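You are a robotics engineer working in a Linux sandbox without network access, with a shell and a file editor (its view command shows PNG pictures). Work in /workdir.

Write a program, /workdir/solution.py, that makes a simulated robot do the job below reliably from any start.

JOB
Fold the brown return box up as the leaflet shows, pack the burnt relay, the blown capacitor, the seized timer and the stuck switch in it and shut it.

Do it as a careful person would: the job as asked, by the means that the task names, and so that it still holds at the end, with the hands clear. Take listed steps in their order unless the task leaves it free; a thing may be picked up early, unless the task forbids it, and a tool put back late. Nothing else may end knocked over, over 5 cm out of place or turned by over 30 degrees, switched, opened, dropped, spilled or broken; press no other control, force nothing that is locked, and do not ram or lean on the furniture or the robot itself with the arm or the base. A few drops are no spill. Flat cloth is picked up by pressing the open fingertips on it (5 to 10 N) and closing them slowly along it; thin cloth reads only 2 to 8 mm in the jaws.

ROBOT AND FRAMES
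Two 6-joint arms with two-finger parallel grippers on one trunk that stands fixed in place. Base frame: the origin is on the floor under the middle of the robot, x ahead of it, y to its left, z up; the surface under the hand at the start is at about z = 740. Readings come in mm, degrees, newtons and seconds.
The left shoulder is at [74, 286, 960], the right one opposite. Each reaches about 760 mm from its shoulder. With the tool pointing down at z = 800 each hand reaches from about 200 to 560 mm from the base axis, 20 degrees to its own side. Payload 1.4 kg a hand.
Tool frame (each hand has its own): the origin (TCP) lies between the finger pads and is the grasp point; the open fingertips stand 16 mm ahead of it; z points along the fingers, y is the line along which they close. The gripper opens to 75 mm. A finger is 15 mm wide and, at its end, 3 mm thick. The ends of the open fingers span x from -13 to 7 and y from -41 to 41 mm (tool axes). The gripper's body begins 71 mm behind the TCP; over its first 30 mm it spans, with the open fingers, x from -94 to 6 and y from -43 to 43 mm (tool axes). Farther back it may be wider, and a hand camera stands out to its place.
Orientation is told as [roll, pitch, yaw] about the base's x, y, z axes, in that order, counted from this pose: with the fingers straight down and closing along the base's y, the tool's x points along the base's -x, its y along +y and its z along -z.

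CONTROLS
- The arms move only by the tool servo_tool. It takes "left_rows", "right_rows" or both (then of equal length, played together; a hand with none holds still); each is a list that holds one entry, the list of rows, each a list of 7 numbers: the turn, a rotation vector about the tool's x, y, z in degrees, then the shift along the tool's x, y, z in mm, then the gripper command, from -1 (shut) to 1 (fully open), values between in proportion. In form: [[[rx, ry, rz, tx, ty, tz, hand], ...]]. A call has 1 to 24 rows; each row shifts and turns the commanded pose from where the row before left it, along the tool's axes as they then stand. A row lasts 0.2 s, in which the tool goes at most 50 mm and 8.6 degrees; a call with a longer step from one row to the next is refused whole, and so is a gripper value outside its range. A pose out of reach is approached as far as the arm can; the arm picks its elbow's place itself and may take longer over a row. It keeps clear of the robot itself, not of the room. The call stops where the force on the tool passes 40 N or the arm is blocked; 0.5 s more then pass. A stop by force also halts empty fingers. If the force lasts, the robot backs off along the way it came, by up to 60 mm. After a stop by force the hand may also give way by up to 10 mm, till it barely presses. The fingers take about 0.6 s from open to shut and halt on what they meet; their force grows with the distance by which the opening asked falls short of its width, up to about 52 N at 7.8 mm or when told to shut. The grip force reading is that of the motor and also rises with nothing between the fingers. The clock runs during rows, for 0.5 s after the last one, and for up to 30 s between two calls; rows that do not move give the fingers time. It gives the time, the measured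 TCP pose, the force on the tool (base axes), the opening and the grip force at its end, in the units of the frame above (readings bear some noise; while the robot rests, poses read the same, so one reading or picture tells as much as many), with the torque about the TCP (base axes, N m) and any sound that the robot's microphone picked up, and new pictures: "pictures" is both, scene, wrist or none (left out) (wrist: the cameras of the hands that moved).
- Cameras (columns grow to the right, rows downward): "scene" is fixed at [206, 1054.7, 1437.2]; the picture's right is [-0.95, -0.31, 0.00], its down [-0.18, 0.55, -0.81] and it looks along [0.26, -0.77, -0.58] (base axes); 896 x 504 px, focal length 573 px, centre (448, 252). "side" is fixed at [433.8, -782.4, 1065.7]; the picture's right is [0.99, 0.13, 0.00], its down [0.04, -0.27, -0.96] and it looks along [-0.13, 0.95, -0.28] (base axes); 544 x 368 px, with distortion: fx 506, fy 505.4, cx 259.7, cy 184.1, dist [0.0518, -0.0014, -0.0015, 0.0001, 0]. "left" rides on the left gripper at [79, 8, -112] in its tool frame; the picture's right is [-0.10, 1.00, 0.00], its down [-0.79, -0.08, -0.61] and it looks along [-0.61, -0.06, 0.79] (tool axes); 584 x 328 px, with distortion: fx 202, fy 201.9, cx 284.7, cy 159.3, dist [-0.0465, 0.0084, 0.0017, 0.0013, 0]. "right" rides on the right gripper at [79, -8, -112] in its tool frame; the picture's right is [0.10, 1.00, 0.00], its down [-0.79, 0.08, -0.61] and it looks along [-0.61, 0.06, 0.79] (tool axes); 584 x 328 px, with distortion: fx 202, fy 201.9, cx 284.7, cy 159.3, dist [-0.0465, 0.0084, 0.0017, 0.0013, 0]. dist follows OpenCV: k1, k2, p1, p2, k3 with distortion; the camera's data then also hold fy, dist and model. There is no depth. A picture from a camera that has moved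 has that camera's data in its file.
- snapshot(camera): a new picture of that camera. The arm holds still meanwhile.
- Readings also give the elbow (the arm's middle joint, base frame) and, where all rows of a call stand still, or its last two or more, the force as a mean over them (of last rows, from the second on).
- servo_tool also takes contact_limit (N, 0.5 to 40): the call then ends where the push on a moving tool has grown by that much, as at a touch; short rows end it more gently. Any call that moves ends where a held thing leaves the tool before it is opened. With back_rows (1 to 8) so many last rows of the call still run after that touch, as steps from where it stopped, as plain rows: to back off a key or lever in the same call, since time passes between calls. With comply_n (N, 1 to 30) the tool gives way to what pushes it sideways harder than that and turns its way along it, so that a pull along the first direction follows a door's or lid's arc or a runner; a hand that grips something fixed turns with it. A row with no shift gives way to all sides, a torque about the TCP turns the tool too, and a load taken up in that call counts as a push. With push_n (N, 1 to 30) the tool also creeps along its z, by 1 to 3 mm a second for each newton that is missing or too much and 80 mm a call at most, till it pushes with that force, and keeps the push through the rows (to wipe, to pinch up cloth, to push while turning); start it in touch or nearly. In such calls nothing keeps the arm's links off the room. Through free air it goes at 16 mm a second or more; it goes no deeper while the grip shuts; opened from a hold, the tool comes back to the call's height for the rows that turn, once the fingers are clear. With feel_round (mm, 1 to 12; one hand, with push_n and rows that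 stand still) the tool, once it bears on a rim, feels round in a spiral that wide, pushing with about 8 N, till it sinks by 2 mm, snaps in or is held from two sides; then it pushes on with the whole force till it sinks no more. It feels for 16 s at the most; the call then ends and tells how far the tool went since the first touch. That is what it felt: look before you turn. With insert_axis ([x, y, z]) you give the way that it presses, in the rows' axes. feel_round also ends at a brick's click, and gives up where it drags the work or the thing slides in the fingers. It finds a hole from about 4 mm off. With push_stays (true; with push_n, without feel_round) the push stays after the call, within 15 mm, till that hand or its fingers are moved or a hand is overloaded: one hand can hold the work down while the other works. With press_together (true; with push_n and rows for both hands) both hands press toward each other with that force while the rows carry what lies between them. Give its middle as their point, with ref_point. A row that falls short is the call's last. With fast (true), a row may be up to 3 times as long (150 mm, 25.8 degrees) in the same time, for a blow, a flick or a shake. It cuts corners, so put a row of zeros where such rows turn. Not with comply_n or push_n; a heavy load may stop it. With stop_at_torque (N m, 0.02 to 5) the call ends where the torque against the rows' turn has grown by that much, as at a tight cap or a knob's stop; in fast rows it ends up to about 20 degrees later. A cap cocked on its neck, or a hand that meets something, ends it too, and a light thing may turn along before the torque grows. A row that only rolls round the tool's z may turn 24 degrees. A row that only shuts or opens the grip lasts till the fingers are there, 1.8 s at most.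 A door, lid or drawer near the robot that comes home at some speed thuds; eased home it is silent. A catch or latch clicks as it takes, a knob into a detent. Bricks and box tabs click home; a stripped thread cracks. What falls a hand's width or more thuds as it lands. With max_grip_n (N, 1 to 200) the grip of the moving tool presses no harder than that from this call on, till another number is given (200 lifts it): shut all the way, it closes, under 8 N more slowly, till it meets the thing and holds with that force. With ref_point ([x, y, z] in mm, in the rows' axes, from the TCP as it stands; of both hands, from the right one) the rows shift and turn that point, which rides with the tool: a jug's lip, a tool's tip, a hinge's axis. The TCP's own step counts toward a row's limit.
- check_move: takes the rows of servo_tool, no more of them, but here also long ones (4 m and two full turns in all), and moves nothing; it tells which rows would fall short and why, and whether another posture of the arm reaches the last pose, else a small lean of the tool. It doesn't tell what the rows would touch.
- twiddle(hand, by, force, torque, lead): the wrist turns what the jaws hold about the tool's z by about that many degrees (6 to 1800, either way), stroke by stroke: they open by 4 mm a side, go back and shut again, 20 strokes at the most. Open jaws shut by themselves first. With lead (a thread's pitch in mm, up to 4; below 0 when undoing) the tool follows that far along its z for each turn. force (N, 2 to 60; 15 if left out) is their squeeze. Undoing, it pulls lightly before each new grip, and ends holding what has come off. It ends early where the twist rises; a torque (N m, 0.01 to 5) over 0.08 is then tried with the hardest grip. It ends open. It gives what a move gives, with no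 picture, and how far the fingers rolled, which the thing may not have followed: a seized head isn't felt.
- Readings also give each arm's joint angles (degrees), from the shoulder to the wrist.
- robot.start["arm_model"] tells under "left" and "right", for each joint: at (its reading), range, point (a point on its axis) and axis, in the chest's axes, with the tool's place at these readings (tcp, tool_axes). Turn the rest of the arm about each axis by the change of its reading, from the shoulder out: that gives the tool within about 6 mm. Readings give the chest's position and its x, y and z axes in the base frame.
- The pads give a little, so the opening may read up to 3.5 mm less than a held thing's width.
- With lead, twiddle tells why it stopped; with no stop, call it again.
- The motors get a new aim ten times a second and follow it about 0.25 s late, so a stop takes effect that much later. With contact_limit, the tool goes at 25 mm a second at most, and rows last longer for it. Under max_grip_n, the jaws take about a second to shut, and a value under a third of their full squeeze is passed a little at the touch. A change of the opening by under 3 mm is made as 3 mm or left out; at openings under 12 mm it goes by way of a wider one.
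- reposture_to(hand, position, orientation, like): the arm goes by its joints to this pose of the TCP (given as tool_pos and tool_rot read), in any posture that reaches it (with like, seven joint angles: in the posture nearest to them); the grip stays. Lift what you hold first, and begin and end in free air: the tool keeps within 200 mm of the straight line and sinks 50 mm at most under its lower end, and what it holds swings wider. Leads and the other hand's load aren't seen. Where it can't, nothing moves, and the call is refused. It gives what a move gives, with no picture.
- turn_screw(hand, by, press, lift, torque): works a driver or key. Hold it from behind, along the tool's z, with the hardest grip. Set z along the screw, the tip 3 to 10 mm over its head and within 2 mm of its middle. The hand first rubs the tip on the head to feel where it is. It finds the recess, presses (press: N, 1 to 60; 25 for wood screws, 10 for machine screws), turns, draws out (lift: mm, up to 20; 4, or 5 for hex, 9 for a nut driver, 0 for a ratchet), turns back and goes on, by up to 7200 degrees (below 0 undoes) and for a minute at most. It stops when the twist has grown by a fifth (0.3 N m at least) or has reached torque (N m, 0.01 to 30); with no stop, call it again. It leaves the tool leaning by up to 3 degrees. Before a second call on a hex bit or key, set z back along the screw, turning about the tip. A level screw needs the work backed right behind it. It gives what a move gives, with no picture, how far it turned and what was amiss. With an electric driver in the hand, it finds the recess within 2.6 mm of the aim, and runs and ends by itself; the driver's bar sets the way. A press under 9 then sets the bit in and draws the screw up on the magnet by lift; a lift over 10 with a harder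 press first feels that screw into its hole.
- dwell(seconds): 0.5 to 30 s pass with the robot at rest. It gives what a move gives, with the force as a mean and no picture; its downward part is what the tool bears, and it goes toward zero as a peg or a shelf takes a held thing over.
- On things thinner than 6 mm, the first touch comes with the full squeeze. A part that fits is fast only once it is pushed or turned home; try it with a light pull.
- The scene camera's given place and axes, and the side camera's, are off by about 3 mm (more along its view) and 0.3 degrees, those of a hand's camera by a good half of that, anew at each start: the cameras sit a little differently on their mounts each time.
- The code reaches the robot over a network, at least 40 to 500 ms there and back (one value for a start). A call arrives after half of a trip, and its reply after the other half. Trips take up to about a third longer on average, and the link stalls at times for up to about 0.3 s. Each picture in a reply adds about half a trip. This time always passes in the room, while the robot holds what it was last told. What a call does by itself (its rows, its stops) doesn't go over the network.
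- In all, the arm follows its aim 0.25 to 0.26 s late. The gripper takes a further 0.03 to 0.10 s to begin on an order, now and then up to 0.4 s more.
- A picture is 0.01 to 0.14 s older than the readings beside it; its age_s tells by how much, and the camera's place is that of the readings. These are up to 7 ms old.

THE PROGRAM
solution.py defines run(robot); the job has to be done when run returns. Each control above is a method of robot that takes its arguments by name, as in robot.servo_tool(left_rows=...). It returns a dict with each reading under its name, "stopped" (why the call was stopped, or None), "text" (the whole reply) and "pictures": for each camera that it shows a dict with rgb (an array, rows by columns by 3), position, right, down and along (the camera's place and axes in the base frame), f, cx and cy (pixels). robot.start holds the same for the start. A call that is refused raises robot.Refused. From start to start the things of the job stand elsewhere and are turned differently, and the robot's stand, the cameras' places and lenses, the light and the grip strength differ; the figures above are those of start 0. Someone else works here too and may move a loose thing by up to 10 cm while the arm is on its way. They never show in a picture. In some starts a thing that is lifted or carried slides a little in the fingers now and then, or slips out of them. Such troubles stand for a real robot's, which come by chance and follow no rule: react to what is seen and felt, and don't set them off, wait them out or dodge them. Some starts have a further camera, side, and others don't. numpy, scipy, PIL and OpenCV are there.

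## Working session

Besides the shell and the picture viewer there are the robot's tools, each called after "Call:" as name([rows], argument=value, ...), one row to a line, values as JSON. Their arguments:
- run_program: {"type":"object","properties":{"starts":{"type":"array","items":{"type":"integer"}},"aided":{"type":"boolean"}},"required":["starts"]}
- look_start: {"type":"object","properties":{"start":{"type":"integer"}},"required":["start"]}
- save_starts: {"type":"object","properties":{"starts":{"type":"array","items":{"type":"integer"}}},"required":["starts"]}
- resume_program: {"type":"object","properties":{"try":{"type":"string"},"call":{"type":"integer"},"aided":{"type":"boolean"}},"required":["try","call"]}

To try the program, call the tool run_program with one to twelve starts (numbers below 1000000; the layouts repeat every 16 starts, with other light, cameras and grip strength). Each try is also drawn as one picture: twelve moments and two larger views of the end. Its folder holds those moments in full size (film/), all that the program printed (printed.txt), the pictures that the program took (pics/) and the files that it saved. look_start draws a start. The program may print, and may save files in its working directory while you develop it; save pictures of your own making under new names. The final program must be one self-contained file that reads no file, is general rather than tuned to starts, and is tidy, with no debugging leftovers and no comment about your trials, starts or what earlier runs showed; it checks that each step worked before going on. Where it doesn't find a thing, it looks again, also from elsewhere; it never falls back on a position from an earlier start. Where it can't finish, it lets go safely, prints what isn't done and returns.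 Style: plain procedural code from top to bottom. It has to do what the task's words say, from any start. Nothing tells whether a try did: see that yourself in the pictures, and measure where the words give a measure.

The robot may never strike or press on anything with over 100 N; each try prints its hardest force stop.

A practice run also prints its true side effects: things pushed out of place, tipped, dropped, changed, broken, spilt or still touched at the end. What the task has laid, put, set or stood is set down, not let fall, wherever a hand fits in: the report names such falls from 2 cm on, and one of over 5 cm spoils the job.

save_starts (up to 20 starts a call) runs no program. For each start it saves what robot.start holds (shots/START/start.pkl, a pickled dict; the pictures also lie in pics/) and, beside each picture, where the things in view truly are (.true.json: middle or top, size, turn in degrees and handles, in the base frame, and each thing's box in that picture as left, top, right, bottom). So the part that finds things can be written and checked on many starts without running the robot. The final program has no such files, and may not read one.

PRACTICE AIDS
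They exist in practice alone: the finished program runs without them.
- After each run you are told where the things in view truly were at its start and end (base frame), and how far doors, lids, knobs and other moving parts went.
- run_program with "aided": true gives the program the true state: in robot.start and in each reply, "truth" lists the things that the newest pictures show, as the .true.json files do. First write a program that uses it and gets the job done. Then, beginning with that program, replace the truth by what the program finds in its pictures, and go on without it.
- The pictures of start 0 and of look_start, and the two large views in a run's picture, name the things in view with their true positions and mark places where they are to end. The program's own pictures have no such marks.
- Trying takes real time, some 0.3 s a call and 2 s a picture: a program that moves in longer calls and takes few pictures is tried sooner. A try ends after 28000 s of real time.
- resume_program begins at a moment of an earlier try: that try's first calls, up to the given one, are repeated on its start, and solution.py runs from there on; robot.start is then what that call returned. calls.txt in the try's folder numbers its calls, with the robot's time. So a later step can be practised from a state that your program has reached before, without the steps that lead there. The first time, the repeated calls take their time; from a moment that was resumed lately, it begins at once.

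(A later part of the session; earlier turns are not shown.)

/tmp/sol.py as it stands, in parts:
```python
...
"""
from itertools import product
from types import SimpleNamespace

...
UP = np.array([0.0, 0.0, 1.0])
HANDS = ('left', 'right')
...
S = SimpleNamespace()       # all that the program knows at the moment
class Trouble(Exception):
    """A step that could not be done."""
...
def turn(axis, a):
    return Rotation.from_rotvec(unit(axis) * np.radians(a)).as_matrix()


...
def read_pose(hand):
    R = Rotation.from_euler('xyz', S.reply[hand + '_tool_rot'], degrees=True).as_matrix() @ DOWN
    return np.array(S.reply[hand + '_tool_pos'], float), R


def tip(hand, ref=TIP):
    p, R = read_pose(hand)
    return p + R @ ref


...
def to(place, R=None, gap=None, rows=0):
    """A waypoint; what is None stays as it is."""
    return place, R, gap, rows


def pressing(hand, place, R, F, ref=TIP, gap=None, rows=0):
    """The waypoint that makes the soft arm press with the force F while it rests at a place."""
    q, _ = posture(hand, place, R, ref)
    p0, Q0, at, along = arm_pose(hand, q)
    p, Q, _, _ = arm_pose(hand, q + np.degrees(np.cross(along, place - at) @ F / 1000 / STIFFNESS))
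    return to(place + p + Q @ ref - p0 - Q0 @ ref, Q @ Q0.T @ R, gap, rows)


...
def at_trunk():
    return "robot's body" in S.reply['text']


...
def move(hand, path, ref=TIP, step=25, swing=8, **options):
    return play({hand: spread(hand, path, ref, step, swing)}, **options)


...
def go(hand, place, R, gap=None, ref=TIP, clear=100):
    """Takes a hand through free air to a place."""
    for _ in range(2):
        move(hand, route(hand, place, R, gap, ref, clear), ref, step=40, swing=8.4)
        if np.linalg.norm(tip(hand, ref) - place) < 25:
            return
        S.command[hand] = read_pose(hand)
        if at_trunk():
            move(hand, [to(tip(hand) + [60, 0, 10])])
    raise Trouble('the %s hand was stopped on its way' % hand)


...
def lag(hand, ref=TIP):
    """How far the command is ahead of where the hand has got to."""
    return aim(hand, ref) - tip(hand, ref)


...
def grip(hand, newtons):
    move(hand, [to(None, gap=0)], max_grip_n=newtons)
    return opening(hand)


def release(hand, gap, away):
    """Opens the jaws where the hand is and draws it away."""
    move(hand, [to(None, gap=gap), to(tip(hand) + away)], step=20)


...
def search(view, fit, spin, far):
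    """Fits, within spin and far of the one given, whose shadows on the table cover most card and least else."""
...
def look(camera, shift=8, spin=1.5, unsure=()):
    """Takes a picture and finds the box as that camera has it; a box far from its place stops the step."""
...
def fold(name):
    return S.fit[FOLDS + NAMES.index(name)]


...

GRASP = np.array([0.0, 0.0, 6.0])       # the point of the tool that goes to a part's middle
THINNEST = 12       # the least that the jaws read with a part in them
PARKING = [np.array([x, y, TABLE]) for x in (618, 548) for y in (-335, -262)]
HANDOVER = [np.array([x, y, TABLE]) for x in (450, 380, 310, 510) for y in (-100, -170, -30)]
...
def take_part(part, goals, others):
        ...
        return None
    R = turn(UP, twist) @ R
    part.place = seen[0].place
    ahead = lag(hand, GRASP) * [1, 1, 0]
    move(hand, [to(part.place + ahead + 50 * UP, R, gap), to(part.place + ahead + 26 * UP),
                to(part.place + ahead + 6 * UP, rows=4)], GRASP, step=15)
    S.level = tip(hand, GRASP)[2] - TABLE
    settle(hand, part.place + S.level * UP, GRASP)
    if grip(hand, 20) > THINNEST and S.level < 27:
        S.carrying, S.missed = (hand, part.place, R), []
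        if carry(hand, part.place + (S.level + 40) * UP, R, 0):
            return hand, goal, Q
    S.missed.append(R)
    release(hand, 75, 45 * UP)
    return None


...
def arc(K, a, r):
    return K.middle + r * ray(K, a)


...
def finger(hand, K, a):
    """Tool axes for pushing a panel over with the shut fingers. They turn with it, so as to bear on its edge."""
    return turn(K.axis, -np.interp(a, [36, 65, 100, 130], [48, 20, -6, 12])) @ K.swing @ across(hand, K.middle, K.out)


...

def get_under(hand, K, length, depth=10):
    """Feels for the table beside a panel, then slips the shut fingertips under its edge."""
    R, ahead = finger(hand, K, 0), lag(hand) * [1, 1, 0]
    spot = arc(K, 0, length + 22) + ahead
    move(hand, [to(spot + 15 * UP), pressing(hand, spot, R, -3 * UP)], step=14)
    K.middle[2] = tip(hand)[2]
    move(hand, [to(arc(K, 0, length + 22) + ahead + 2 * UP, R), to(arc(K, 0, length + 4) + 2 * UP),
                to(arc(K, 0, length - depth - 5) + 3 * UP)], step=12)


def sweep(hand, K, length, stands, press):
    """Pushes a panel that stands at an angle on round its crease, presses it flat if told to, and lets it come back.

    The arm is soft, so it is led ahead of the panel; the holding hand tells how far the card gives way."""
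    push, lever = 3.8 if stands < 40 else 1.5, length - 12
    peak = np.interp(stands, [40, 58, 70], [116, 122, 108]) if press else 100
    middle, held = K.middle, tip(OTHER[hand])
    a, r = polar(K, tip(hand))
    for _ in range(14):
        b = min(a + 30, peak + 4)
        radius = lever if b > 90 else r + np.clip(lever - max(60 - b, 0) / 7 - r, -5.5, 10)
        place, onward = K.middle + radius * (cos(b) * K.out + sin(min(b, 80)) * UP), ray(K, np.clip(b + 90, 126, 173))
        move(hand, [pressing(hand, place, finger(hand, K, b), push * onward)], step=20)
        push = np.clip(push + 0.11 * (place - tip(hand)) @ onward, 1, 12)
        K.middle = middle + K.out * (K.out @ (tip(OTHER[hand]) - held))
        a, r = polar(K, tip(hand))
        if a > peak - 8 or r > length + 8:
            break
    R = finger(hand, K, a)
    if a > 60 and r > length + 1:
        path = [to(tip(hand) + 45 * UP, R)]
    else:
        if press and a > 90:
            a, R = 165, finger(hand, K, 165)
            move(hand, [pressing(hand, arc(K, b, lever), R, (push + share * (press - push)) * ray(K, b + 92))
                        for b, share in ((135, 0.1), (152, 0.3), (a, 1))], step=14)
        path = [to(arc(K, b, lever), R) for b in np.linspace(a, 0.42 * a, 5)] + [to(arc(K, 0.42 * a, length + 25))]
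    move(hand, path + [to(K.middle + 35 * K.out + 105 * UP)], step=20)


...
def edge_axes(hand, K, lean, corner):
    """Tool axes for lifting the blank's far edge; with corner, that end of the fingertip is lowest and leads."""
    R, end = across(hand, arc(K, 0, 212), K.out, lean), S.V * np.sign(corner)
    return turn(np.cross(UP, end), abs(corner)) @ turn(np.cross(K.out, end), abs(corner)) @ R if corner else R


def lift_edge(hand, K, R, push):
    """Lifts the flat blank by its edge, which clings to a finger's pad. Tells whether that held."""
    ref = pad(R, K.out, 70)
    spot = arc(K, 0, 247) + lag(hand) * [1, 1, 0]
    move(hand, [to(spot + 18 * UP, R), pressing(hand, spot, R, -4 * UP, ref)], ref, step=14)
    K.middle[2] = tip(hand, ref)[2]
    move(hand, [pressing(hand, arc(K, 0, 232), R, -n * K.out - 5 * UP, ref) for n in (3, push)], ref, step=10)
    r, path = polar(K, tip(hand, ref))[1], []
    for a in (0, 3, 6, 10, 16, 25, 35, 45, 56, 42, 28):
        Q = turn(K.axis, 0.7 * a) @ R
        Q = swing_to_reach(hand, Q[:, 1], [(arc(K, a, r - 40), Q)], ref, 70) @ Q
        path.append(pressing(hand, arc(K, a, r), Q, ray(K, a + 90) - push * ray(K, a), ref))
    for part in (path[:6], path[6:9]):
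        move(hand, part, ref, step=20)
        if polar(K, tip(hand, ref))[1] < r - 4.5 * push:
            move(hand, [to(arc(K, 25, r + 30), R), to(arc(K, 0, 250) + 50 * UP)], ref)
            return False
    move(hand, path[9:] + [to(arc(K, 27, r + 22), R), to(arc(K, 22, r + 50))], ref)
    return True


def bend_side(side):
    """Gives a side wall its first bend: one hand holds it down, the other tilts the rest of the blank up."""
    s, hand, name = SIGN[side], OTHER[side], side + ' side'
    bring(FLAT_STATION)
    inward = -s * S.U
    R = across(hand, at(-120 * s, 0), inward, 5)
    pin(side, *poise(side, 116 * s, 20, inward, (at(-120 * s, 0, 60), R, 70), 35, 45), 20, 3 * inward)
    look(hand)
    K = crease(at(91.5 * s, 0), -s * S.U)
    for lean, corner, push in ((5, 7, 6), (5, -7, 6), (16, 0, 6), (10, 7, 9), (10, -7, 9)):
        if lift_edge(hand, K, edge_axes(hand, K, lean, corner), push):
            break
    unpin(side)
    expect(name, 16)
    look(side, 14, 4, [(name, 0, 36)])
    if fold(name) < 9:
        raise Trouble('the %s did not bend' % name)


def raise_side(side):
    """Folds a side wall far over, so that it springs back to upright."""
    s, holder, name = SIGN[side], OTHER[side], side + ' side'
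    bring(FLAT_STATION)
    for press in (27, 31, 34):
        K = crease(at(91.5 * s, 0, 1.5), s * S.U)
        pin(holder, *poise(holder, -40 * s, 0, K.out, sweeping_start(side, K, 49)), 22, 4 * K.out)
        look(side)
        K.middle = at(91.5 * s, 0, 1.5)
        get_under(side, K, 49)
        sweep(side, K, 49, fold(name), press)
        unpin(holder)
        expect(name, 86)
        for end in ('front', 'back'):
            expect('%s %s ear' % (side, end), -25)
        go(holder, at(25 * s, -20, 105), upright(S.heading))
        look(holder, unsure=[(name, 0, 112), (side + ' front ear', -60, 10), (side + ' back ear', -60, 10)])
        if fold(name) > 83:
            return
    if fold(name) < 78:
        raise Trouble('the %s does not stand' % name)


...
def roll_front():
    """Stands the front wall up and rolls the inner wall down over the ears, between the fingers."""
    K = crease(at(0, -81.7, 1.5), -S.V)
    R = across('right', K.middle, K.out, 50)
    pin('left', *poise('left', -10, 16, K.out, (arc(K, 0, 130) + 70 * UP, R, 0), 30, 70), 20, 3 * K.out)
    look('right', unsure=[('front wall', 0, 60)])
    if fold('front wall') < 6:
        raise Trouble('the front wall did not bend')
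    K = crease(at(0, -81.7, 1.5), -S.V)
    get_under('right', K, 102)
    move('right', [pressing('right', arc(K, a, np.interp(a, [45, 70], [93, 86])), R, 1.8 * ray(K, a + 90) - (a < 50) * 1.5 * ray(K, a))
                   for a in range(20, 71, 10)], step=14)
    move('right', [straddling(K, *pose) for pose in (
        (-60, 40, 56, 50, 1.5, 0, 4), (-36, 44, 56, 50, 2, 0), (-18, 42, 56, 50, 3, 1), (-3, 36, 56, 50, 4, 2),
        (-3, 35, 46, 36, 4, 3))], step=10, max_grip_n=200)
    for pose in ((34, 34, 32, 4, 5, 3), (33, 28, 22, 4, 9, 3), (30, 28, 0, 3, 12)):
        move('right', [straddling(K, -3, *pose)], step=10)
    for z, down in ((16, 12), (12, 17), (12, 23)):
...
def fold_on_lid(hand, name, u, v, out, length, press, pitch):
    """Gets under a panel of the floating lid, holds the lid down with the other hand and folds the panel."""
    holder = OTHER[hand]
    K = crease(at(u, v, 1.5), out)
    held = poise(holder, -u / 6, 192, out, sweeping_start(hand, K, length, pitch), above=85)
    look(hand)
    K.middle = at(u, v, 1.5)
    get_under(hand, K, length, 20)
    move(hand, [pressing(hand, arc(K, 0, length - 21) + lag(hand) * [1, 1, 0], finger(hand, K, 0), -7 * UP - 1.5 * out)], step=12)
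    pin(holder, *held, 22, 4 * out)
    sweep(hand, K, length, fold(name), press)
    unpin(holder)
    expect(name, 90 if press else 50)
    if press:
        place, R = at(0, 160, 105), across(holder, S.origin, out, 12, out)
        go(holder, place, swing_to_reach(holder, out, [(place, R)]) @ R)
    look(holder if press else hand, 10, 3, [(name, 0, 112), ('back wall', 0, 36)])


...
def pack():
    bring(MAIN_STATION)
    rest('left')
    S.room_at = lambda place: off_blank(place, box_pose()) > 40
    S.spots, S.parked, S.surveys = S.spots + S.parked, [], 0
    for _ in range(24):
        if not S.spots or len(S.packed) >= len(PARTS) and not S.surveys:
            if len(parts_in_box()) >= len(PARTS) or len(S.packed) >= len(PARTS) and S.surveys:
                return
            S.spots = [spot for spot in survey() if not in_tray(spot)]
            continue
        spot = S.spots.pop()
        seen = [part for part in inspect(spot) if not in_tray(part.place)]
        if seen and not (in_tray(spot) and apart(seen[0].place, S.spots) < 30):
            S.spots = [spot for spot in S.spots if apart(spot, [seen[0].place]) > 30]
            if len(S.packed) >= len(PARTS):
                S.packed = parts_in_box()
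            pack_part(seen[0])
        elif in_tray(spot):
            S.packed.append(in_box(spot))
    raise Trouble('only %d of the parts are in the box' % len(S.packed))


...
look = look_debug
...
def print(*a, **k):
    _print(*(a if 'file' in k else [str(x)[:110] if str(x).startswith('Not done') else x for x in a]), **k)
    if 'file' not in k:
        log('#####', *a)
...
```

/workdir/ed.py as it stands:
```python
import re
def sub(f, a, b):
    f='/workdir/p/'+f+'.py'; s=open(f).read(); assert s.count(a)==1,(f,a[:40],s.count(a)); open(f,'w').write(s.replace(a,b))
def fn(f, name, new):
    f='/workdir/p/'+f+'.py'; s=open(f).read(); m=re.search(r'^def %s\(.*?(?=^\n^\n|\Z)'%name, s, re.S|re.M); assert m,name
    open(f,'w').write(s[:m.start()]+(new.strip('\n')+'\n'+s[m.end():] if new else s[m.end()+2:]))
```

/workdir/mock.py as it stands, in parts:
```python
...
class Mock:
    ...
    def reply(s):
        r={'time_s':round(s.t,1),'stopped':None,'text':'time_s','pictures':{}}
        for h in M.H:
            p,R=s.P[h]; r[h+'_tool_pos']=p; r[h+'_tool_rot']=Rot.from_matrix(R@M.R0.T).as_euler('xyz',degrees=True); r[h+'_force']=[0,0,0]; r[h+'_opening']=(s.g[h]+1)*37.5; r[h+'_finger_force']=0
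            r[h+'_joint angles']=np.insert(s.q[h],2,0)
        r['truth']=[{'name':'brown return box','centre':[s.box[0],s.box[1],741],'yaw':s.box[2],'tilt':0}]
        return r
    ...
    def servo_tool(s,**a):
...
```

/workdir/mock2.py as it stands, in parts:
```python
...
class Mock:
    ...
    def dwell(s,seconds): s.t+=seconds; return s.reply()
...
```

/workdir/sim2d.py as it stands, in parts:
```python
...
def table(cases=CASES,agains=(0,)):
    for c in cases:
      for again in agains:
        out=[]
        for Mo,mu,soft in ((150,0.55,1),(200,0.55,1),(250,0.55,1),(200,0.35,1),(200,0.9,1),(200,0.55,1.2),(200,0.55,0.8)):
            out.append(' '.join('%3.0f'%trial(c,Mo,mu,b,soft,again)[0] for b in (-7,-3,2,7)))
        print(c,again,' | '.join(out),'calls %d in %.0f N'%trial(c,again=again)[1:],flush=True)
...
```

```bash
cd /workdir; for s in 176 179 181 183 184 185 187 189 190 191; do echo "$s: $(awk '/===== 10/{f=1} /===== 11/{f=0} f' runs/064_start$s*/log.txt | grep -E 'TRUE' | sed 's/.*TRUE//; s/box.*//' | head -7 | tr '\n' '|')"; done; for s in 184 190; do grep -E 'fold_ear>look' runs/064_start$s*/log.txt | sed 's/.*TRUE//; s/box.*//' | tr '\n' '|'; echo; done; ls runs/064_start184*/film
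```

```text
176:  RS=86 RBe=87 RFe=89 BW=2 LBe=89 LFe=87 LS=80 LID=-2 | RS=87 RBe=87 RFe=89 BW=5 LFe=87 LBe=88 LS=80 | LS=80 LFe=87 LBe=88 BW=5 RFe=89 RBe=87 RS=87 | LS=87 LBe=87 LFe=87 RBe=87 RS=86 BW=4 RFe=88 FW=23 | LBe=87 LS=87 BW=4 RBe=87 RS=86 LFe=87 FW=23 RFe=88 | WT=91 IW=89 FW=89 RFe=90 LFe=90 RS=89 LS=89 RBe=87 LBe=87 BW=4 |
179:  RS=80 RFe=87 RBe=89 LFe=89 LBe=88 LS=83 | RS=86 RFe=87 RBe=89 BW=4 LFe=89 LBe=87 LS=83 | LS=83 LFe=89 LBe=87 BW=4 RFe=87 RBe=89 RS=86 | LBe=87 RBe=88 LS=86 BW=4 RS=86 LFe=88 RFe=86 FW=21 | LBe=87 BW=3 LS=86 RBe=88 RS=86 LFe=88 RFe=86 FW=21 | WT=92 IW=87 FW=89 LFe=90 RFe=90 LS=90 RS=90 LBe=87 RBe=88 BW=3 |
181:  RS=78 RFe=86 RBe=80 LFe=88 LBe=87 LS=84 | RS=84 RBe=80 RFe=86 LBe=86 LFe=88 LS=84 | LS=84 LFe=88 LBe=86 RFe=86 RBe=80 RS=84 | LBe=86 RBe=80 LS=92 FW=22 RFe=85 RS=83 LFe=88 | LBe=86 LS=92 RBe=80 RS=83 LFe=88 FW=22 RFe=85 | WT=87 IW=92 FW=89 RFe=90 LFe=90 RS=89 LS=90 LBe=86 RBe=80 |
183:  RS=80 RFe=90 RBe=91 BW=2 LFe=88 LBe=85 LS=85 | RS=85 RBe=91 RFe=90 BW=2 LFe=88 LBe=84 LS=85 | LS=85 LFe=88 LBe=84 BW=2 RFe=90 RBe=91 RS=85 | RBe=90 LBe=84 RS=85 LS=90 BW=2 RFe=89 LFe=87 FW=22 | LBe=84 BW=2 LS=90 RBe=90 RS=85 LFe=87 RFe=89 FW=22 | WT=94 IW=85 FW=89 RFe=90 LFe=90 RS=90 LS=90 RBe=90 LBe=84 BW=2 |
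184:  RS=77 RBe=87 RFe=87 LBe=90 LFe=87 LS=80 | RS=84 RBe=87 RFe=87 LFe=87 LBe=89 LS=80 | LS=80 LFe=87 LBe=89 RFe=87 RBe=87 RS=84 | LBe=89 LS=85 BW=2 RBe=87 FW=23 RS=83 LFe=87 RFe=86 | LBe=89 BW=2 LS=85 RBe=87 RS=83 LFe=87 FW=23 RFe=86 | WT=50 LFe=87 FW=53 RFe=87 LS=85 RS=84 LBe=89 | LBe=89 LS=85 RBe=87 BW=2 RS=84 LFe=87 WT=50 FW=53 RFe=87 |
185:  RS=84 RBe=88 RFe=86 LBe=90 LFe=87 LS=82 | RS=90 RFe=86 RBe=88 BW=4 LFe=87 LBe=89 LS=82 | LS=82 LFe=87 LBe=89 BW=4 RFe=86 RBe=88 RS=90 | LS=85 LBe=89 LFe=86 RBe=88 BW=3 RS=89 FW=22 RFe=85 | LBe=89 BW=3 LS=85 RBe=88 RS=89 LFe=86 RFe=85 FW=22 | WT=93 FW=89 IW=86 RFe=90 LFe=90 RS=90 LS=91 RBe=88 LBe=89 BW=3 |
187:  RS=78 RFe=89 RBe=88 LFe=85 LBe=86 LS=84 | RS=88 RFe=89 RBe=88 BW=2 LFe=85 LBe=86 LS=84 | LS=84 LFe=85 LBe=86 BW=2 RFe=89 RBe=88 RS=88 | LBe=85 LS=91 RBe=88 BW=2 RS=88 LFe=87 FW=23 RFe=88 | LBe=85 BW=2 LS=91 RBe=87 RS=88 LFe=87 RFe=88 FW=23 | WT=86 IW=93 FW=89 LFe=90 RFe=90 LS=90 RS=90 LBe=85 RBe=85 |
189:  RS=73 RBe=88 RFe=88 LBe=88 LFe=88 LS=83 | RS=89 RBe=88 RFe=88 BW=3 LFe=88 LBe=88 LS=83 | LS=83 LFe=88 LBe=88 BW=3 RFe=88 RBe=88 RS=89 | LBe=84 BW=3 RBe=88 LS=89 RS=89 FW=22 LFe=88 RFe=87 | LBe=84 BW=3 LS=89 RBe=88 RS=89 LFe=88 FW=22 RFe=87 | WT=88 IW=91 FW=89 LFe=90 RFe=90 LS=90 RS=90 RBe=88 LBe=84 BW=3 |
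190:  RS=81 RBe=88 RFe=86 LBe=88 LFe=88 LS=78 | RS=90 RBe=88 RFe=86 BW=2 LFe=87 LBe=88 LS=78 | LS=78 LFe=87 LBe=88 BW=2 RFe=86 RBe=88 RS=90 | LBe=86 RBe=88 BW=2 LS=80 RS=89 LFe=87 FW=23 RFe=86 | BW=2 LBe=86 RBe=88 LS=80 RS=89 LFe=87 RFe=86 FW=23 | LFe=88 WT=34 IW=72 FW=52 LS=80 RFe=89 LBe=86 RS=89 | LBe=86 RBe=88 BW=2 LS=80 RS=89 WT=34 IW=72 LFe=88 RFe=89 FW=52 |
191:  RS=80 RFe=87 RBe=86 LFe=89 LBe=85 LS=81 | RS=90 RFe=87 RBe=85 BW=2 LFe=88 LBe=85 LS=81 | LS=81 LFe=88 LBe=85 BW=2 RFe=87 RBe=85 RS=90 | LBe=85 LS=88 RBe=85 BW=2 RS=89 FW=23 LFe=88 RFe=86 | LBe=85 LS=88 BW=2 RBe=83 RS=90 LFe=88 FW=23 RFe=86 | WT=90 IW=89 FW=89 RFe=90 LFe=90 RS=90 LS=89 RBe=82 LBe=85 BW=2 |
 LS=84 RFe=-36 LBe=-38 RS=83 LFe=-38 RBe=-36 | LS=84 RFe=29 LBe=-38 RS=83 LFe=-38 RBe=-36 | LS=84 RFe=87 LBe=-38 RS=82 LFe=-38 RBe=-36 | RS=81 LFe=-38 RBe=-35 RFe=87 LS=84 LBe=-38 | RS=81 LFe=23 RBe=-35 RFe=87 LS=84 LBe=-38 | RS=81 LFe=87 RBe=-35 RFe=87 LS=82 LBe=-38 | LS=82 LFe=87 RBe=-34 RFe=87 RS=81 LBe=-38 | LS=82 LFe=87 RBe=25 RS=83 RFe=87 LBe=-38 | LS=82 RBe=87 LFe=87 RS=80 RFe=87 LBe=-38 | RS=77 RFe=87 LBe=-38 RBe=87 LS=82 LFe=87 | RS=77 RFe=87 LBe=29 LS=83 RBe=87 LFe=87 | RS=77 RFe=87 LBe=90 LS=80 RBe=87 LFe=87 |
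 LS=79 RFe=-39 LBe=-15 RS=89 LFe=-15 RBe=-39 | LS=79 RFe=27 LBe=-15 RS=86 LFe=-15 RBe=-39 | LS=79 RFe=86 LBe=-15 RS=87 LFe=-15 RBe=-39 | RS=87 LFe=-15 RBe=-39 RFe=86 LS=79 LBe=-15 | RS=87 LFe=31 RBe=-39 RFe=86 LS=79 LBe=-15 | RS=87 LFe=88 RBe=-39 RFe=86 LS=74 LBe=-15 | LS=74 LFe=88 RBe=-39 RS=87 RFe=86 LBe=-15 | LS=74 LFe=88 RBe=25 RS=87 RFe=86 LBe=-15 | LS=74 LFe=88 RBe=88 RS=83 RFe=86 LBe=-15 | RS=82 RFe=86 LBe=-15 RBe=88 LS=74 LFe=88 | RS=82 RFe=86 LBe=31 RBe=88 LS=79 LFe=88 | RS=81 LBe=88 RFe=86 RBe=88 LS=78 LFe=88 |
00_0s.png
01_23s.png
02_67s.png
03_93s.png
04_109s.png
05_151s.png
06_192s.png
07_271s.png
08_342s.png
09_426s.png
10_528s.png
11_581s.png
```

```bash
cd /workdir; cat > solution.py <<'E'
import time
def run(robot):
    a = time.time()
    robot.dwell(seconds=4)
    print('wall', round(a) % 10000, round(time.time()) % 10000)
E
```

```text
(no output)
```

Call:
run_program(starts=[176], aided=true)

```text
start 176: the program ran to its end; ended at 5 s after 1 calls; force stops 0; side effects: none; picture: runs/065_start176/film.png
truly, at the start (base frame, mm): brown return box middle [341.0, 112.0, 741.0], turned -86.0 degrees; burnt relay middle [310.0, -73.0, 750.0], turned 96.0 degrees; brown return box inside top [342.0, 112.0, 743.0], turned -86.0 degrees; blown capacitor middle [442.0, -248.0, 750.0], turned -79.0 degrees; seized timer middle [530.0, -114.0, 751.0], turned 115.0 degrees; stuck switch middle [207.0, -96.0, 750.0], turned -111.0 degrees; brown return box front wall middle [235.0, 105.0, 741.0], turned to -0.0 degrees (shut 90.0, open 0.0); brown return box wall top middle [207.0, 104.0, 741.0], turned to -0.0 degrees (shut 90.0, open 0.0); brown return box right side middle [348.0, -4.0, 741.0], turned to 0.0 degrees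 (shut 90.0, open 0.0); brown return box left side middle [333.0, 228.0, 741.0], turned to 0.0 degrees (shut 90.0, open 0.0); brown return box inner wall middle [179.0, 102.0, 741.0], turned to 0.0 degrees (shut 90.0, open 0.0); brown return box right front ear middle [241.0, -11.0, 741.0], turned to -0.0 degrees (shut 90.0, open 0.0); brown return box left front ear middle [226.0, 221.0, 741.0], turned to -0.0 degrees (shut 90.0, open 0.0); brown return box back wall middle [447.0, 119.0, 741.0], turned to -0.0 degrees (shut 90.0, open 0.0); brown return box right back ear middle [454.0, 3.0, 741.0], turned to 0.0 degrees (shut 90.0, open 0.0); brown return box left back ear middle [439.0, 234.0, 741.0], turned to 0.0 degrees (shut 90.0, open 0.0)
truly, at the end (base frame, mm): brown return box middle [341.0, 112.0, 741.0], turned -86.0 degrees; burnt relay middle [310.0, -73.0, 750.0], turned 96.0 degrees; brown return box inside top [342.0, 112.0, 743.0], turned -86.0 degrees; blown capacitor middle [442.0, -248.0, 750.0], turned -79.0 degrees; seized timer middle [530.0, -114.0, 751.0], turned 115.0 degrees; stuck switch middle [207.0, -96.0, 750.0], turned -111.0 degrees; brown return box front wall middle [235.0, 105.0, 741.0], turned to -0.0 degrees (shut 90.0, open 0.0); brown return box wall top middle [207.0, 104.0, 741.0], turned to -0.0 degrees (shut 90.0, open 0.0); brown return box right side middle [348.0, -4.0, 741.0], turned to 0.0 degrees (shut 90.0, open 0.0); brown return box left side middle [333.0, 228.0, 741.0], turned to 0.0 degrees (shut 90.0, open 0.0); brown return box inner wall middle [179.0, 102.0, 741.0], turned to 0.0 degrees (shut 90.0, open 0.0); brown return box right front ear middle [241.0, -11.0, 741.0], turned to -0.0 degrees (shut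 90.0, open 0.0); brown return box left front ear middle [226.0, 221.0, 741.0], turned to -0.0 degrees (shut 90.0, open 0.0); brown return box back wall middle [447.0, 119.0, 741.0], turned to -0.0 degrees (shut 90.0, open 0.0); brown return box right back ear middle [454.0, 3.0, 741.0], turned to 0.0 degrees (shut 90.0, open 0.0); brown return box left back ear middle [439.0, 234.0, 741.0], turned to 0.0 degrees (shut 90.0, open 0.0)
truly, parts that move: brown return box front wall turns from 90 (shut) to 0 (open) degrees: -0 at the start, -0 to -0 on the way, -0 at the end; brown return box wall top turns from 90 (shut) to 0 (open) degrees: -0 at the start, -0 to -0 on the way, -0 at the end; brown return box right side turns from 90 (shut) to 0 (open) degrees: 0 at the start, 0 to 0 on the way, 0 at the end; brown return box left side turns from 90 (shut) to 0 (open) degrees: 0 at the start, 0 to 0 on the way, 0 at the end; brown return box inner wall turns from 90 (shut) to 0 (open) degrees: 0 at the start, 0 to 0 on the way, 0 at the end; brown return box right front ear turns from 90 (shut) to 0 (open) degrees: -0 at the start, -0 to -0 on the way, -0 at the end; brown return box left front ear turns from 90 (shut) to 0 (open) degrees: -0 at the start, -0 to -0 on the way, -0 at the end; brown return box back wall turns from 90 (shut) to 0 (open) degrees: -0 at the start, -0 to -0 on the way, -0 at the end
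wall 5901 5911
```

Call:
run_program(starts=[177], aided=true)

```text
start 177: the program ran to its end; ended at 5 s after 1 calls; force stops 0; side effects: none; picture: runs/066_start177/film.png
truly, at the start (base frame, mm): brown return box middle [501.0, 103.0, 741.0], turned 3.0 degrees; burnt relay middle [472.0, -161.0, 750.0], turned 86.0 degrees; brown return box inside top [501.0, 104.0, 743.0], turned 3.0 degrees; blown capacitor middle [412.0, -331.0, 750.0], turned -109.0 degrees; seized timer middle [698.0, -195.0, 751.0], turned 71.0 degrees; stuck switch middle [430.0, -251.0, 750.0], turned 54.0 degrees; brown return box left side middle [385.0, 97.0, 741.0], turned to 0.0 degrees (shut 90.0, open 0.0); brown return box left front ear middle [390.0, -10.0, 741.0], turned to -0.0 degrees (shut 90.0, open 0.0); brown return box left back ear middle [381.0, 203.0, 741.0], turned to 0.0 degrees (shut 90.0, open 0.0); brown return box front wall middle [506.0, -3.0, 741.0], turned to -0.0 degrees (shut 90.0, open 0.0); brown return box wall top middle [507.0, -31.0, 741.0], turned to -0.0 degrees (shut 90.0, open 0.0); brown return box inner wall middle [509.0, -59.0, 741.0], turned to 0.0 degrees (shut 90.0, open 0.0); brown return box back wall middle [496.0, 209.0, 741.0], turned to -0.0 degrees (shut 90.0, open 0.0); brown return box left lid wing middle [386.0, 308.0, 741.0], turned to 0.0 degrees (shut 90.0, open 0.0); brown return box lid middle [492.0, 310.0, 741.0], turned to 0.0 degrees (shut 90.0, open 0.0); brown return box right side middle [617.0, 108.0, 741.0], turned to 0.0 degrees (shut 90.0, open 0.0)
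truly, at the end (base frame, mm): brown return box middle [501.0, 103.0, 741.0], turned 3.0 degrees; burnt relay middle [472.0, -161.0, 750.0], turned 86.0 degrees; brown return box inside top [501.0, 104.0, 743.0], turned 3.0 degrees; blown capacitor middle [412.0, -331.0, 750.0], turned -109.0 degrees; seized timer middle [698.0, -195.0, 751.0], turned 71.0 degrees; stuck switch middle [430.0, -251.0, 750.0], turned 54.0 degrees; brown return box left side middle [385.0, 97.0, 741.0], turned to 0.0 degrees (shut 90.0, open 0.0); brown return box left front ear middle [390.0, -10.0, 741.0], turned to -0.0 degrees (shut 90.0, open 0.0); brown return box left back ear middle [381.0, 203.0, 741.0], turned to 0.0 degrees (shut 90.0, open 0.0); brown return box front wall middle [506.0, -3.0, 741.0], turned to -0.0 degrees (shut 90.0, open 0.0); brown return box wall top middle [507.0, -31.0, 741.0], turned to -0.0 degrees (shut 90.0, open 0.0); brown return box inner wall middle [509.0, -59.0, 741.0], turned to 0.0 degrees (shut 90.0, open 0.0); brown return box back wall middle [496.0, 209.0, 741.0], turned to -0.0 degrees (shut 90.0, open 0.0); brown return box left lid wing middle [386.0, 308.0, 741.0], turned to 0.0 degrees (shut 90.0, open 0.0); brown return box lid middle [492.0, 310.0, 741.0], turned to 0.0 degrees (shut 90.0, open 0.0); brown return box right side middle [617.0, 108.0, 741.0], turned to 0.0 degrees (shut 90.0, open 0.0)
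truly, parts that move: brown return box left side turns from 90 (shut) to 0 (open) degrees: 0 at the start, 0 to 0 on the way, 0 at the end; brown return box left front ear turns from 90 (shut) to 0 (open) degrees: -0 at the start, -0 to -0 on the way, -0 at the end; brown return box left back ear turns from 90 (shut) to 0 (open) degrees: 0 at the start, 0 to 0 on the way, 0 at the end; brown return box front wall turns from 90 (shut) to 0 (open) degrees: -0 at the start, -0 to -0 on the way, -0 at the end; brown return box wall top turns from 90 (shut) to 0 (open) degrees: -0 at the start, -0 to -0 on the way, -0 at the end; brown return box inner wall turns from 90 (shut) to 0 (open) degrees: 0 at the start, 0 to 0 on the way, 0 at the end; brown return box back wall turns from 90 (shut) to 0 (open) degrees: -0 at the start, -0 to -0 on the way, -0 at the end; brown return box left lid wing turns from 90 (shut) to 0 (open) degrees: 0 at the start, 0 to 0 on the way, 0 at the end
wall 5974 5983
```

```bash
cd /workdir; awk '/===== 16/{f=1} /===== 17/{f=0} f' runs/064_start181*/log.txt | sed -n 1,34p | cut -c1-260 | sed 's/[A-Z]*e\?=[-0-9]* //g'; ls runs/064_start181*/pics | tail -22 | tr '\n' ' '
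```

```text
====16 pack the parts after call 480
481 3198/944 rest>go r18 L(-199,588,202) e(3,-1,12) F(-1,-0,0) o0 
482 3202/946 inspect>go r9 R(164,-72,96) e(-1,3,1) F(-1,0,-0) o75 
483     pack>inspect right TRUE box(386,-179,741,86 t0)
        PARTS rel(577,-259,0) rel(549,-333,178) tim(629,-259,-178) | TRUE rel(528,-331,750,176,0) cap(553,-263,750,-3,0) tim(606,-265,751,179,0) swi(612,-333,750,81,0)
484 3209/950 take_part>go r5 R(197,-68,47) e(1,2,2) F(-7,-1,-0) o75 
485     pack_part>take_part right TRUE box(386,-179,741,86 t0)
        PARTS cap(567,-261,0) tim(623,-262,-174) rel(543,-332,178) | TRUE rel(528,-331,750,176,0) cap(553,-263,750,-3,0) tim(606,-265,751,179,0) swi(612,-333,750,81,0)
486 3214/952 pack_part>take_part r7 R(189,-72,5) e(4,3,10) F(3,0,3) o60 
487 3215/953 take_part>settle r1 R(189,-72,6) e(6,4,10) F(2,1,4) o60 
488 3219/955 take_part>grip r1 R(188,-73,5) e(6,4,9) F(-0,0,2) o43 
489 3222/956 take_part>carry r2 R(182,-73,35) e(-4,1,-10) F(-2,-0,-2) o43 
490 3230/960 pack_part>carry r16 R(41,32,71) e(-0,-0,-3) F(2,2,-2) o43 
491     pack_part>look right TRUE box(386,-179,741,86 t0)
        FIT box(391,-173,742,87) err(1,-6,2) off(14,-19,-3) good 0.71 of 31  cpu 0.1
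492 3234/961 put_down>carry r2 R(50,33,48) e(9,1,14) F(-2,-2,3) o43 
493 3241/964 pack_part>put_down r6 R(38,36,7) e(7,5,10) F(-2,-1,2) o29  
      !! ['stopped in row 6 (right hand): the held thing left the tool; the commanded pose is now the measured one']
494 3245/965 put_down>release r4 R(36,33,62) e(-2,-2,-5) F(1,1,-1) o45 
495 3249/968 inspect>go r10 R(163,-154,95) e(-1,1,1) F(-1,1,1) o75 
496     pack>inspect right TRUE box(392,-180,741,86 t0)
        PARTS rel(544,-336,184) cap(558,-265,5) swi(637,-339,86) | TRUE rel(528,-331,750,176,0) cap(546,-264,750,0,0) tim(462,-162,772,-173,70) swi(612,-333,750,81,0)
497 3254/970 take_part>go r2 R(161,-156,44) e(-1,0,0) F(-2,-0,1) o75 
498     pack_part>take_part right TRUE box(392,-180,741,86 t0)
        PARTS rel(539,-334,-179) cap(551,-264,4) | TRUE rel(528,-331,750,176,0) cap(546,-264,750,0,0) tim(462,-162,772,-173,70) swi(612,-333,750,81,0)
499 3259/972 pack_part>take_part r7 R(160,-154,4) e(2,0,9) F(1,1,3) o60 
500 3260/973 take_part>settle r1 R(160,-154,4) e(4,-0,9) F(2,0,4) o60 
501 3266/976 take_part>grip r1 R(160,-157,3) e(4,-3,8) F(0,-0,2) o32 
502 3268/978 take_part>carry r2 R(154,-156,36) e(-4,-3,-8) F(-1,0,-1) o32 
503 3278/981 pack_part>carry r16 R(-35,31,71) e(0,-1,-3) F(3,2,-0) o32 
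504     pack_part>look right TRUE box(392,-180,741,86 t0)
        FIT box(395,-170,743,87) err(1,-5,2) off(14,-19,-3) good 0.73 of 64  cpu 0.2
505 3283/983 put_down>carry r2 R(-33,31,34) e(2,-1,1) F(2,1,-1) o32 
506 3287/985 pack_part>put_down r6 R(-35,33,5) e(2,-0,9) F(0,-1,5) o32 
589_right.json 589_right.png 591_right.json 591_right.png 593_right.json 593_right.png 599_right.json 599_right.png 604_right.json 604_right.png 606_right.json 606_right.png 608_right.json 608_right.png 610_right.json 610_right.png 611_left.json 611_left.png 615_right.json 615_right.png 627_right.json 627_right.png 
```

```bash
cd /workdir; cat sv.py; for s in 176 179 181 185 187 191; do echo "$s: $(awk '/===== 16/{f=1} /===== 17/{f=0} f' runs/064_start$s*/log.txt | grep -E 'put_down>carry|pack_part>put_down' | awk '{printf "%s%s%s ", $5,$6,$8}')"; done
```

```text
"""sv.py try n n n ... : montage of saved shots with the fit that followed"""
import sys,glob
from vt import *
M=load_mod(('a_arm','b_see','c_look','d_parts','e_fold')); S=M.S
ims=[]
for n in sys.argv[2:]:
    d=sys.argv[1]
    if ':' in n: d,n=n.split(':')
    cam,r,st=pickle.load(open(f'runs/{d}/shot{int(n):03d}.pkl','rb'))
    im=cv2.cvtColor(r['pictures'][cam]['rgb'],cv2.COLOR_RGB2BGR); im=cv2.resize(im,(584,328))
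    cv2.putText(im,f'{d[-8:]} {n} {cam}',(4,320),cv2.FONT_HERSHEY_SIMPLEX,0.5,(255,255,255),1,cv2.LINE_AA); ims.append(im)
while len(ims)%2: ims.append(ims[0]*0)
cv2.imwrite('v/sv.png',np.vstack([np.hstack(ims[i:i+2]) for i in range(0,len(ims),2)]))
176: R(42,32,33)e(1,-0,3)o34 R(40,32,3)e(0,0,10)o34 R(-35,31,34)e(0,-1,4)o26 R(-35,32,4)e(1,-1,11)o26 R(40,-29,33)e(-2,-2,2)o44 R(45,-25,5)e(2,0,10)o44 R(-35,-27,35)e(-1,-0,4)o32 R(-34,-27,3)e(-1,0,9)o32 
179: R(39,34,28)e(-2,2,-0)o44 R(42,31,3)e(-0,1,12)o44 R(-36,34,28)e(-0,2,2)o26 R(-34,33,7)e(1,3,18)o26 R(42,-27,31)e(1,0,2)o34 R(49,-25,1)e(9,2,10)o34 R(-35,-28,31)e(-0,-1,1)o40 R(-34,-27,3)e(1,-1,10)o40 
181: R(50,33,48)e(9,1,14)o43 R(38,36,7)e(7,5,10)o29 R(-33,31,34)e(2,-1,1)o32 R(-35,33,5)e(2,-0,9)o32 R(42,-26,36)e(1,1,3)o41 R(45,-25,8)e(6,3,12)o41 R(-34,-28,33)e(2,-1,-0)o34 R(-35,-26,5)e(2,0,10)o34 
185: R(44,30,28)e(4,-2,-2)o32 R(42,31,3)e(5,-2,11)o32 R(-33,29,28)e(3,-3,-1)o34 R(-35,32,2)e(4,-3,9)o33 R(44,-31,31)e(2,-4,0)o44 R(46,-27,2)e(6,-3,8)o44 R(-30,-29,30)e(4,-2,-1)o53 R(-32,-27,4)e(6,-2,10)o53 
187: R(39,33,32)e(-1,1,1)o34 R(41,34,8)e(-0,3,14)o34 R(-36,31,32)e(-1,-1,2)o44 R(-35,32,5)e(-0,-1,12)o44 R(41,-25,34)e(-1,2,2)o32 R(47,-26,9)e(4,3,14)o32 R(-35,-27,32)e(-1,-0,0)o26 R(-33,-27,6)e(-0,-0,12)o26 
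191: R(42,32,30)e(1,0,1)o44 R(41,32,4)e(1,0,12)o44 R(-32,34,30)e(4,2,1)o34 R(-37,32,3)e(2,1,11)o34 R(44,-27,32)e(2,0,1)o32 R(44,-28,5)e(3,-1,11)o32 R(-32,-27,32)e(2,0,1)o26 R(-32,-27,4)e(3,-0,10)o26 
```

```bash
cd /workdir; python3 sv.py 064_start181 483 485 491 496
```

```text
(no output)
```

View /workdir/v/sv.png

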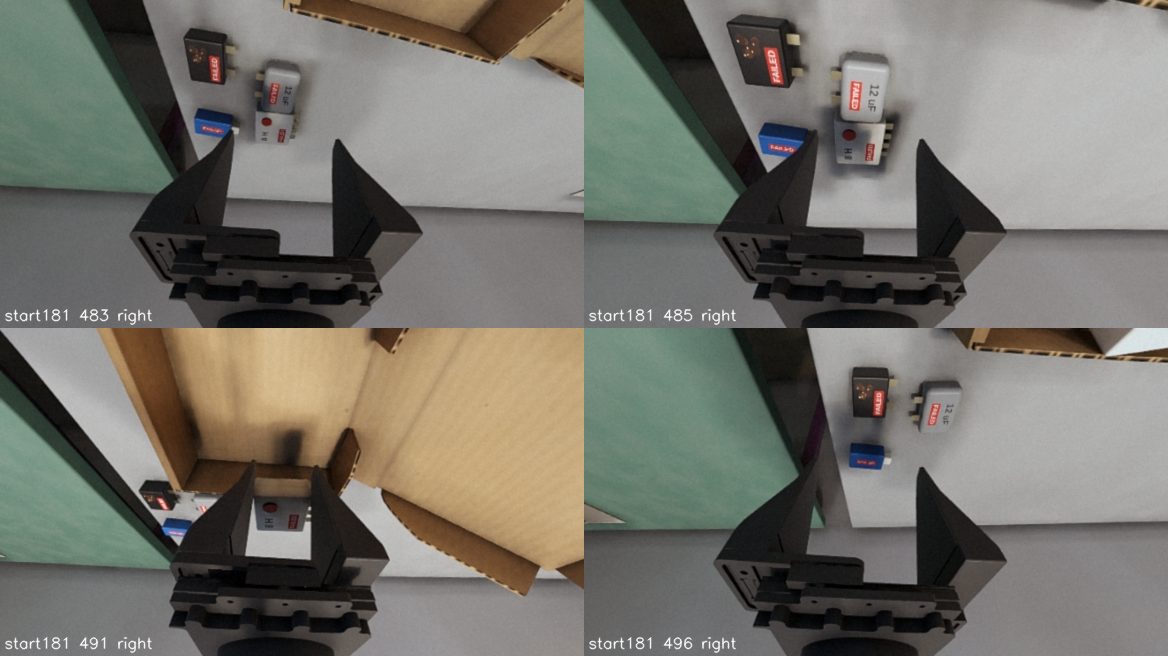

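```bash
cd /workdir; cat ed.py; cat > e1.py <<'E'
from ed import *
# ---- commands after a row that fell short
sub('a_arm', 'from itertools import product\n', 'import re\nfrom itertools import product\n')
fn('a_arm', 'play', '''def command_reached(hand, before, row, shortfall):
    """Sets the command to where the robot left it in a row that fell short by so many mm and degrees."""
    (p, R, _), (q, Q, S.gap[hand]) = before, row
    twist = Rotation.from_matrix(Q.T @ R).as_rotvec()
    back = np.minimum(shortfall / (np.array([np.linalg.norm(p - q), np.degrees(np.linalg.norm(twist))]) + 1e-6), 1)
    S.command[hand] = q + back[0] * (p - q), Q @ Rotation.from_rotvec(back[1] * twist).as_matrix()


def play(plans, **options):
    """Sends the poses of one hand or both as rows. Tells whether they all ran."""
    total = max(map(len, plans.values()))
    for first in range(0, total, 24):
        rows, sent = {}, {}
        for hand, poses in plans.items():
            sent[hand] = [(*S.command[hand], S.gap[hand])] + [
                poses[min(k, len(poses) - 1)] for k in range(first, min(first + 24, total))]
            rows[hand + '_rows'] = [[
                [float(x) for x in (*np.degrees(Rotation.from_matrix(R.T @ Q).as_rotvec()), *(R.T @ (q - p)),
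                                    np.clip(gap / 37.5 - 1, -1, 1))]
                for (p, R, _), (q, Q, gap) in zip(sent[hand], sent[hand][1:])]]
        S.reply = S.robot.servo_tool(**rows, **options)
        S.clicks += S.reply['text'].count('click')
        S.margin = min(S.margin + 4 * at_trunk(), 32)
        short = re.search(r'(left|right) hand out of reach.*?row (\\d+).*?short by ([\\d.]+) mm and ([\\d.]+)', S.reply['text'])
        for hand in plans:
            last = int(short[2]) if short else len(sent[hand]) - 1
            shortfall = short.group(3, 4) if short and short[1] == hand else (0, 0)
            command_reached(hand, *sent[hand][last - 1:last + 1], np.array(shortfall, float))
        if S.reply['stopped']:
            S.command = {hand: read_pose(hand) for hand in HANDS}
            for hand in S.pinned.keys() - plans.keys():
                move(hand, [pressing(hand, tip(hand), *S.pinned[hand][1:])], step=12)
        if S.reply['stopped'] or short:
            return False
    return True
''')
sub('a_arm', '''        S.command[hand] = read_pose(hand)
        if at_trunk():''', '''        if np.linalg.norm(lag(hand, ref)) > 22:
            S.command[hand] = read_pose(hand)
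        if at_trunk():''')
sub('e_fold', '''            S.command[hand] = read_pose(hand)
            release(hand,''', '''            move(hand, [to(tip(hand), read_pose(hand)[1])])
            release(hand,''')
# ---- sides
sub('e_fold', 'Q = turn(K.axis, 0.7 * a) @ R', 'Q = turn(K.axis, np.interp(a, [0, 35, 56], [0, 24.5, 31])) @ R')
sub('e_fold', 'if lift_edge(hand, K, edge_axes(hand, K, lean, corner), push):', 'if lift_edge(hand, K, edge_axes(hand, K, lean, s * corner), push):')
sub('e_fold', '''    look(side, 14, 4, [(name, 0, 36)])
    if fold(name) < 9:''', '''    look(side, 14, 4, [(name, 0, 36)] + [(hand + ' side', 0, 50)] * (fold(hand + ' side') > 0))
    if fold(name) < 6:''')
sub('e_fold', '    for press in (27, 31, 34):', '    for press, enough in ((31, 86.5), (33, 86), (35, 85.5), (35, 84.5), (35, 80)):')
sub('e_fold', '''        if fold(name) > 83:
            return
    if fold(name) < 78:
        raise Trouble('the %s does not stand' % name)
''', '''        if fold(name) > enough:
            return
    raise Trouble('the %s does not stand' % name)
''')
sub('e_fold', 'get_under(side, K, 49)', 'get_under(side, K, 49, 10, 3)')
sub('e_fold', "get_under('right', K, 102)", "get_under('right', K, 102, 10, 8)")
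sub('e_fold', 'get_under(hand, K, length, 20)', 'get_under(hand, K, length, 20, 8)')
fn('e_fold', 'get_under', '''def get_under(hand, K, length, depth, height):
    """Feels for the table beside a panel, then slips the shut fingertips under its edge, a little above the table."""
    R, ahead = finger(hand, K, 0), lag(hand) * [1, 1, 0]
    spot = arc(K, 0, length + 22) + ahead
    move(hand, [to(spot + 15 * UP), pressing(hand, spot, R, -3 * UP)], step=14)
    K.middle[2] = tip(hand)[2]
    move(hand, [to(arc(K, 0, length + 22) + ahead + 12 * UP, R), to(arc(K, 0, length + 4) + height * UP),
                to(arc(K, 0, length - depth - 5) + height * UP)], step=12)
''')
sub('e_fold', '''    push, lever = 3.8 if stands < 40 else 1.5, length - 12
    peak = np.interp(stands, [40, 58, 70], [116, 122, 108]) if press else 100
''', '''    push, lever = 3.8 if stands < 40 else 1.5, length - 12 - 3 * (45 < stands < 75)
    peak = np.interp(stands, [58, 70], [122, 108]) if press else 100
    K.middle[2] += 0.65 * (S.origin[2] + 1.5 - K.middle[2])
''')
# ---- packing
sub('d_parts', 'GRASP = np.array([0.0, 0.0, 6.0]) ', 'GRASP = np.array([-4.0, 0.0, 6.0])')
sub('d_parts', 'for x in (618, 548) for y', 'for x in (621, 546) for y')
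sub('d_parts', '''    if grip(hand, 20) > THINNEST and S.level < 27:''', '''    widest = gap - 20 if len(S.missed) < 2 and gap < 75 else 75
    if THINNEST < grip(hand, 20) < widest and S.level < 27:''')
sub('e_fold', 'S.spots, S.parked, S.surveys = S.spots + S.parked, [], 0', 'S.spots, S.parked, S.surveys = sorted(S.spots + S.parked, key=lambda spot: spot[0]), [], 0')
E
python3 e1.py && python3 build.py out=/tmp/sol.py
```

```text
import re
def sub(f, a, b):
    f='/workdir/p/'+f+'.py'; s=open(f).read(); assert s.count(a)==1,(f,a[:40],s.count(a)); open(f,'w').write(s.replace(a,b))
def fn(f, name, new):
    f='/workdir/p/'+f+'.py'; s=open(f).read(); m=re.search(r'^def %s\(.*?(?=^\n^\n|\Z)'%name, s, re.S|re.M); assert m,name
    open(f,'w').write(s[:m.start()]+(new.strip('\n')+'\n'+s[m.end():] if new else s[m.end()+2:]))
2010 lines
```

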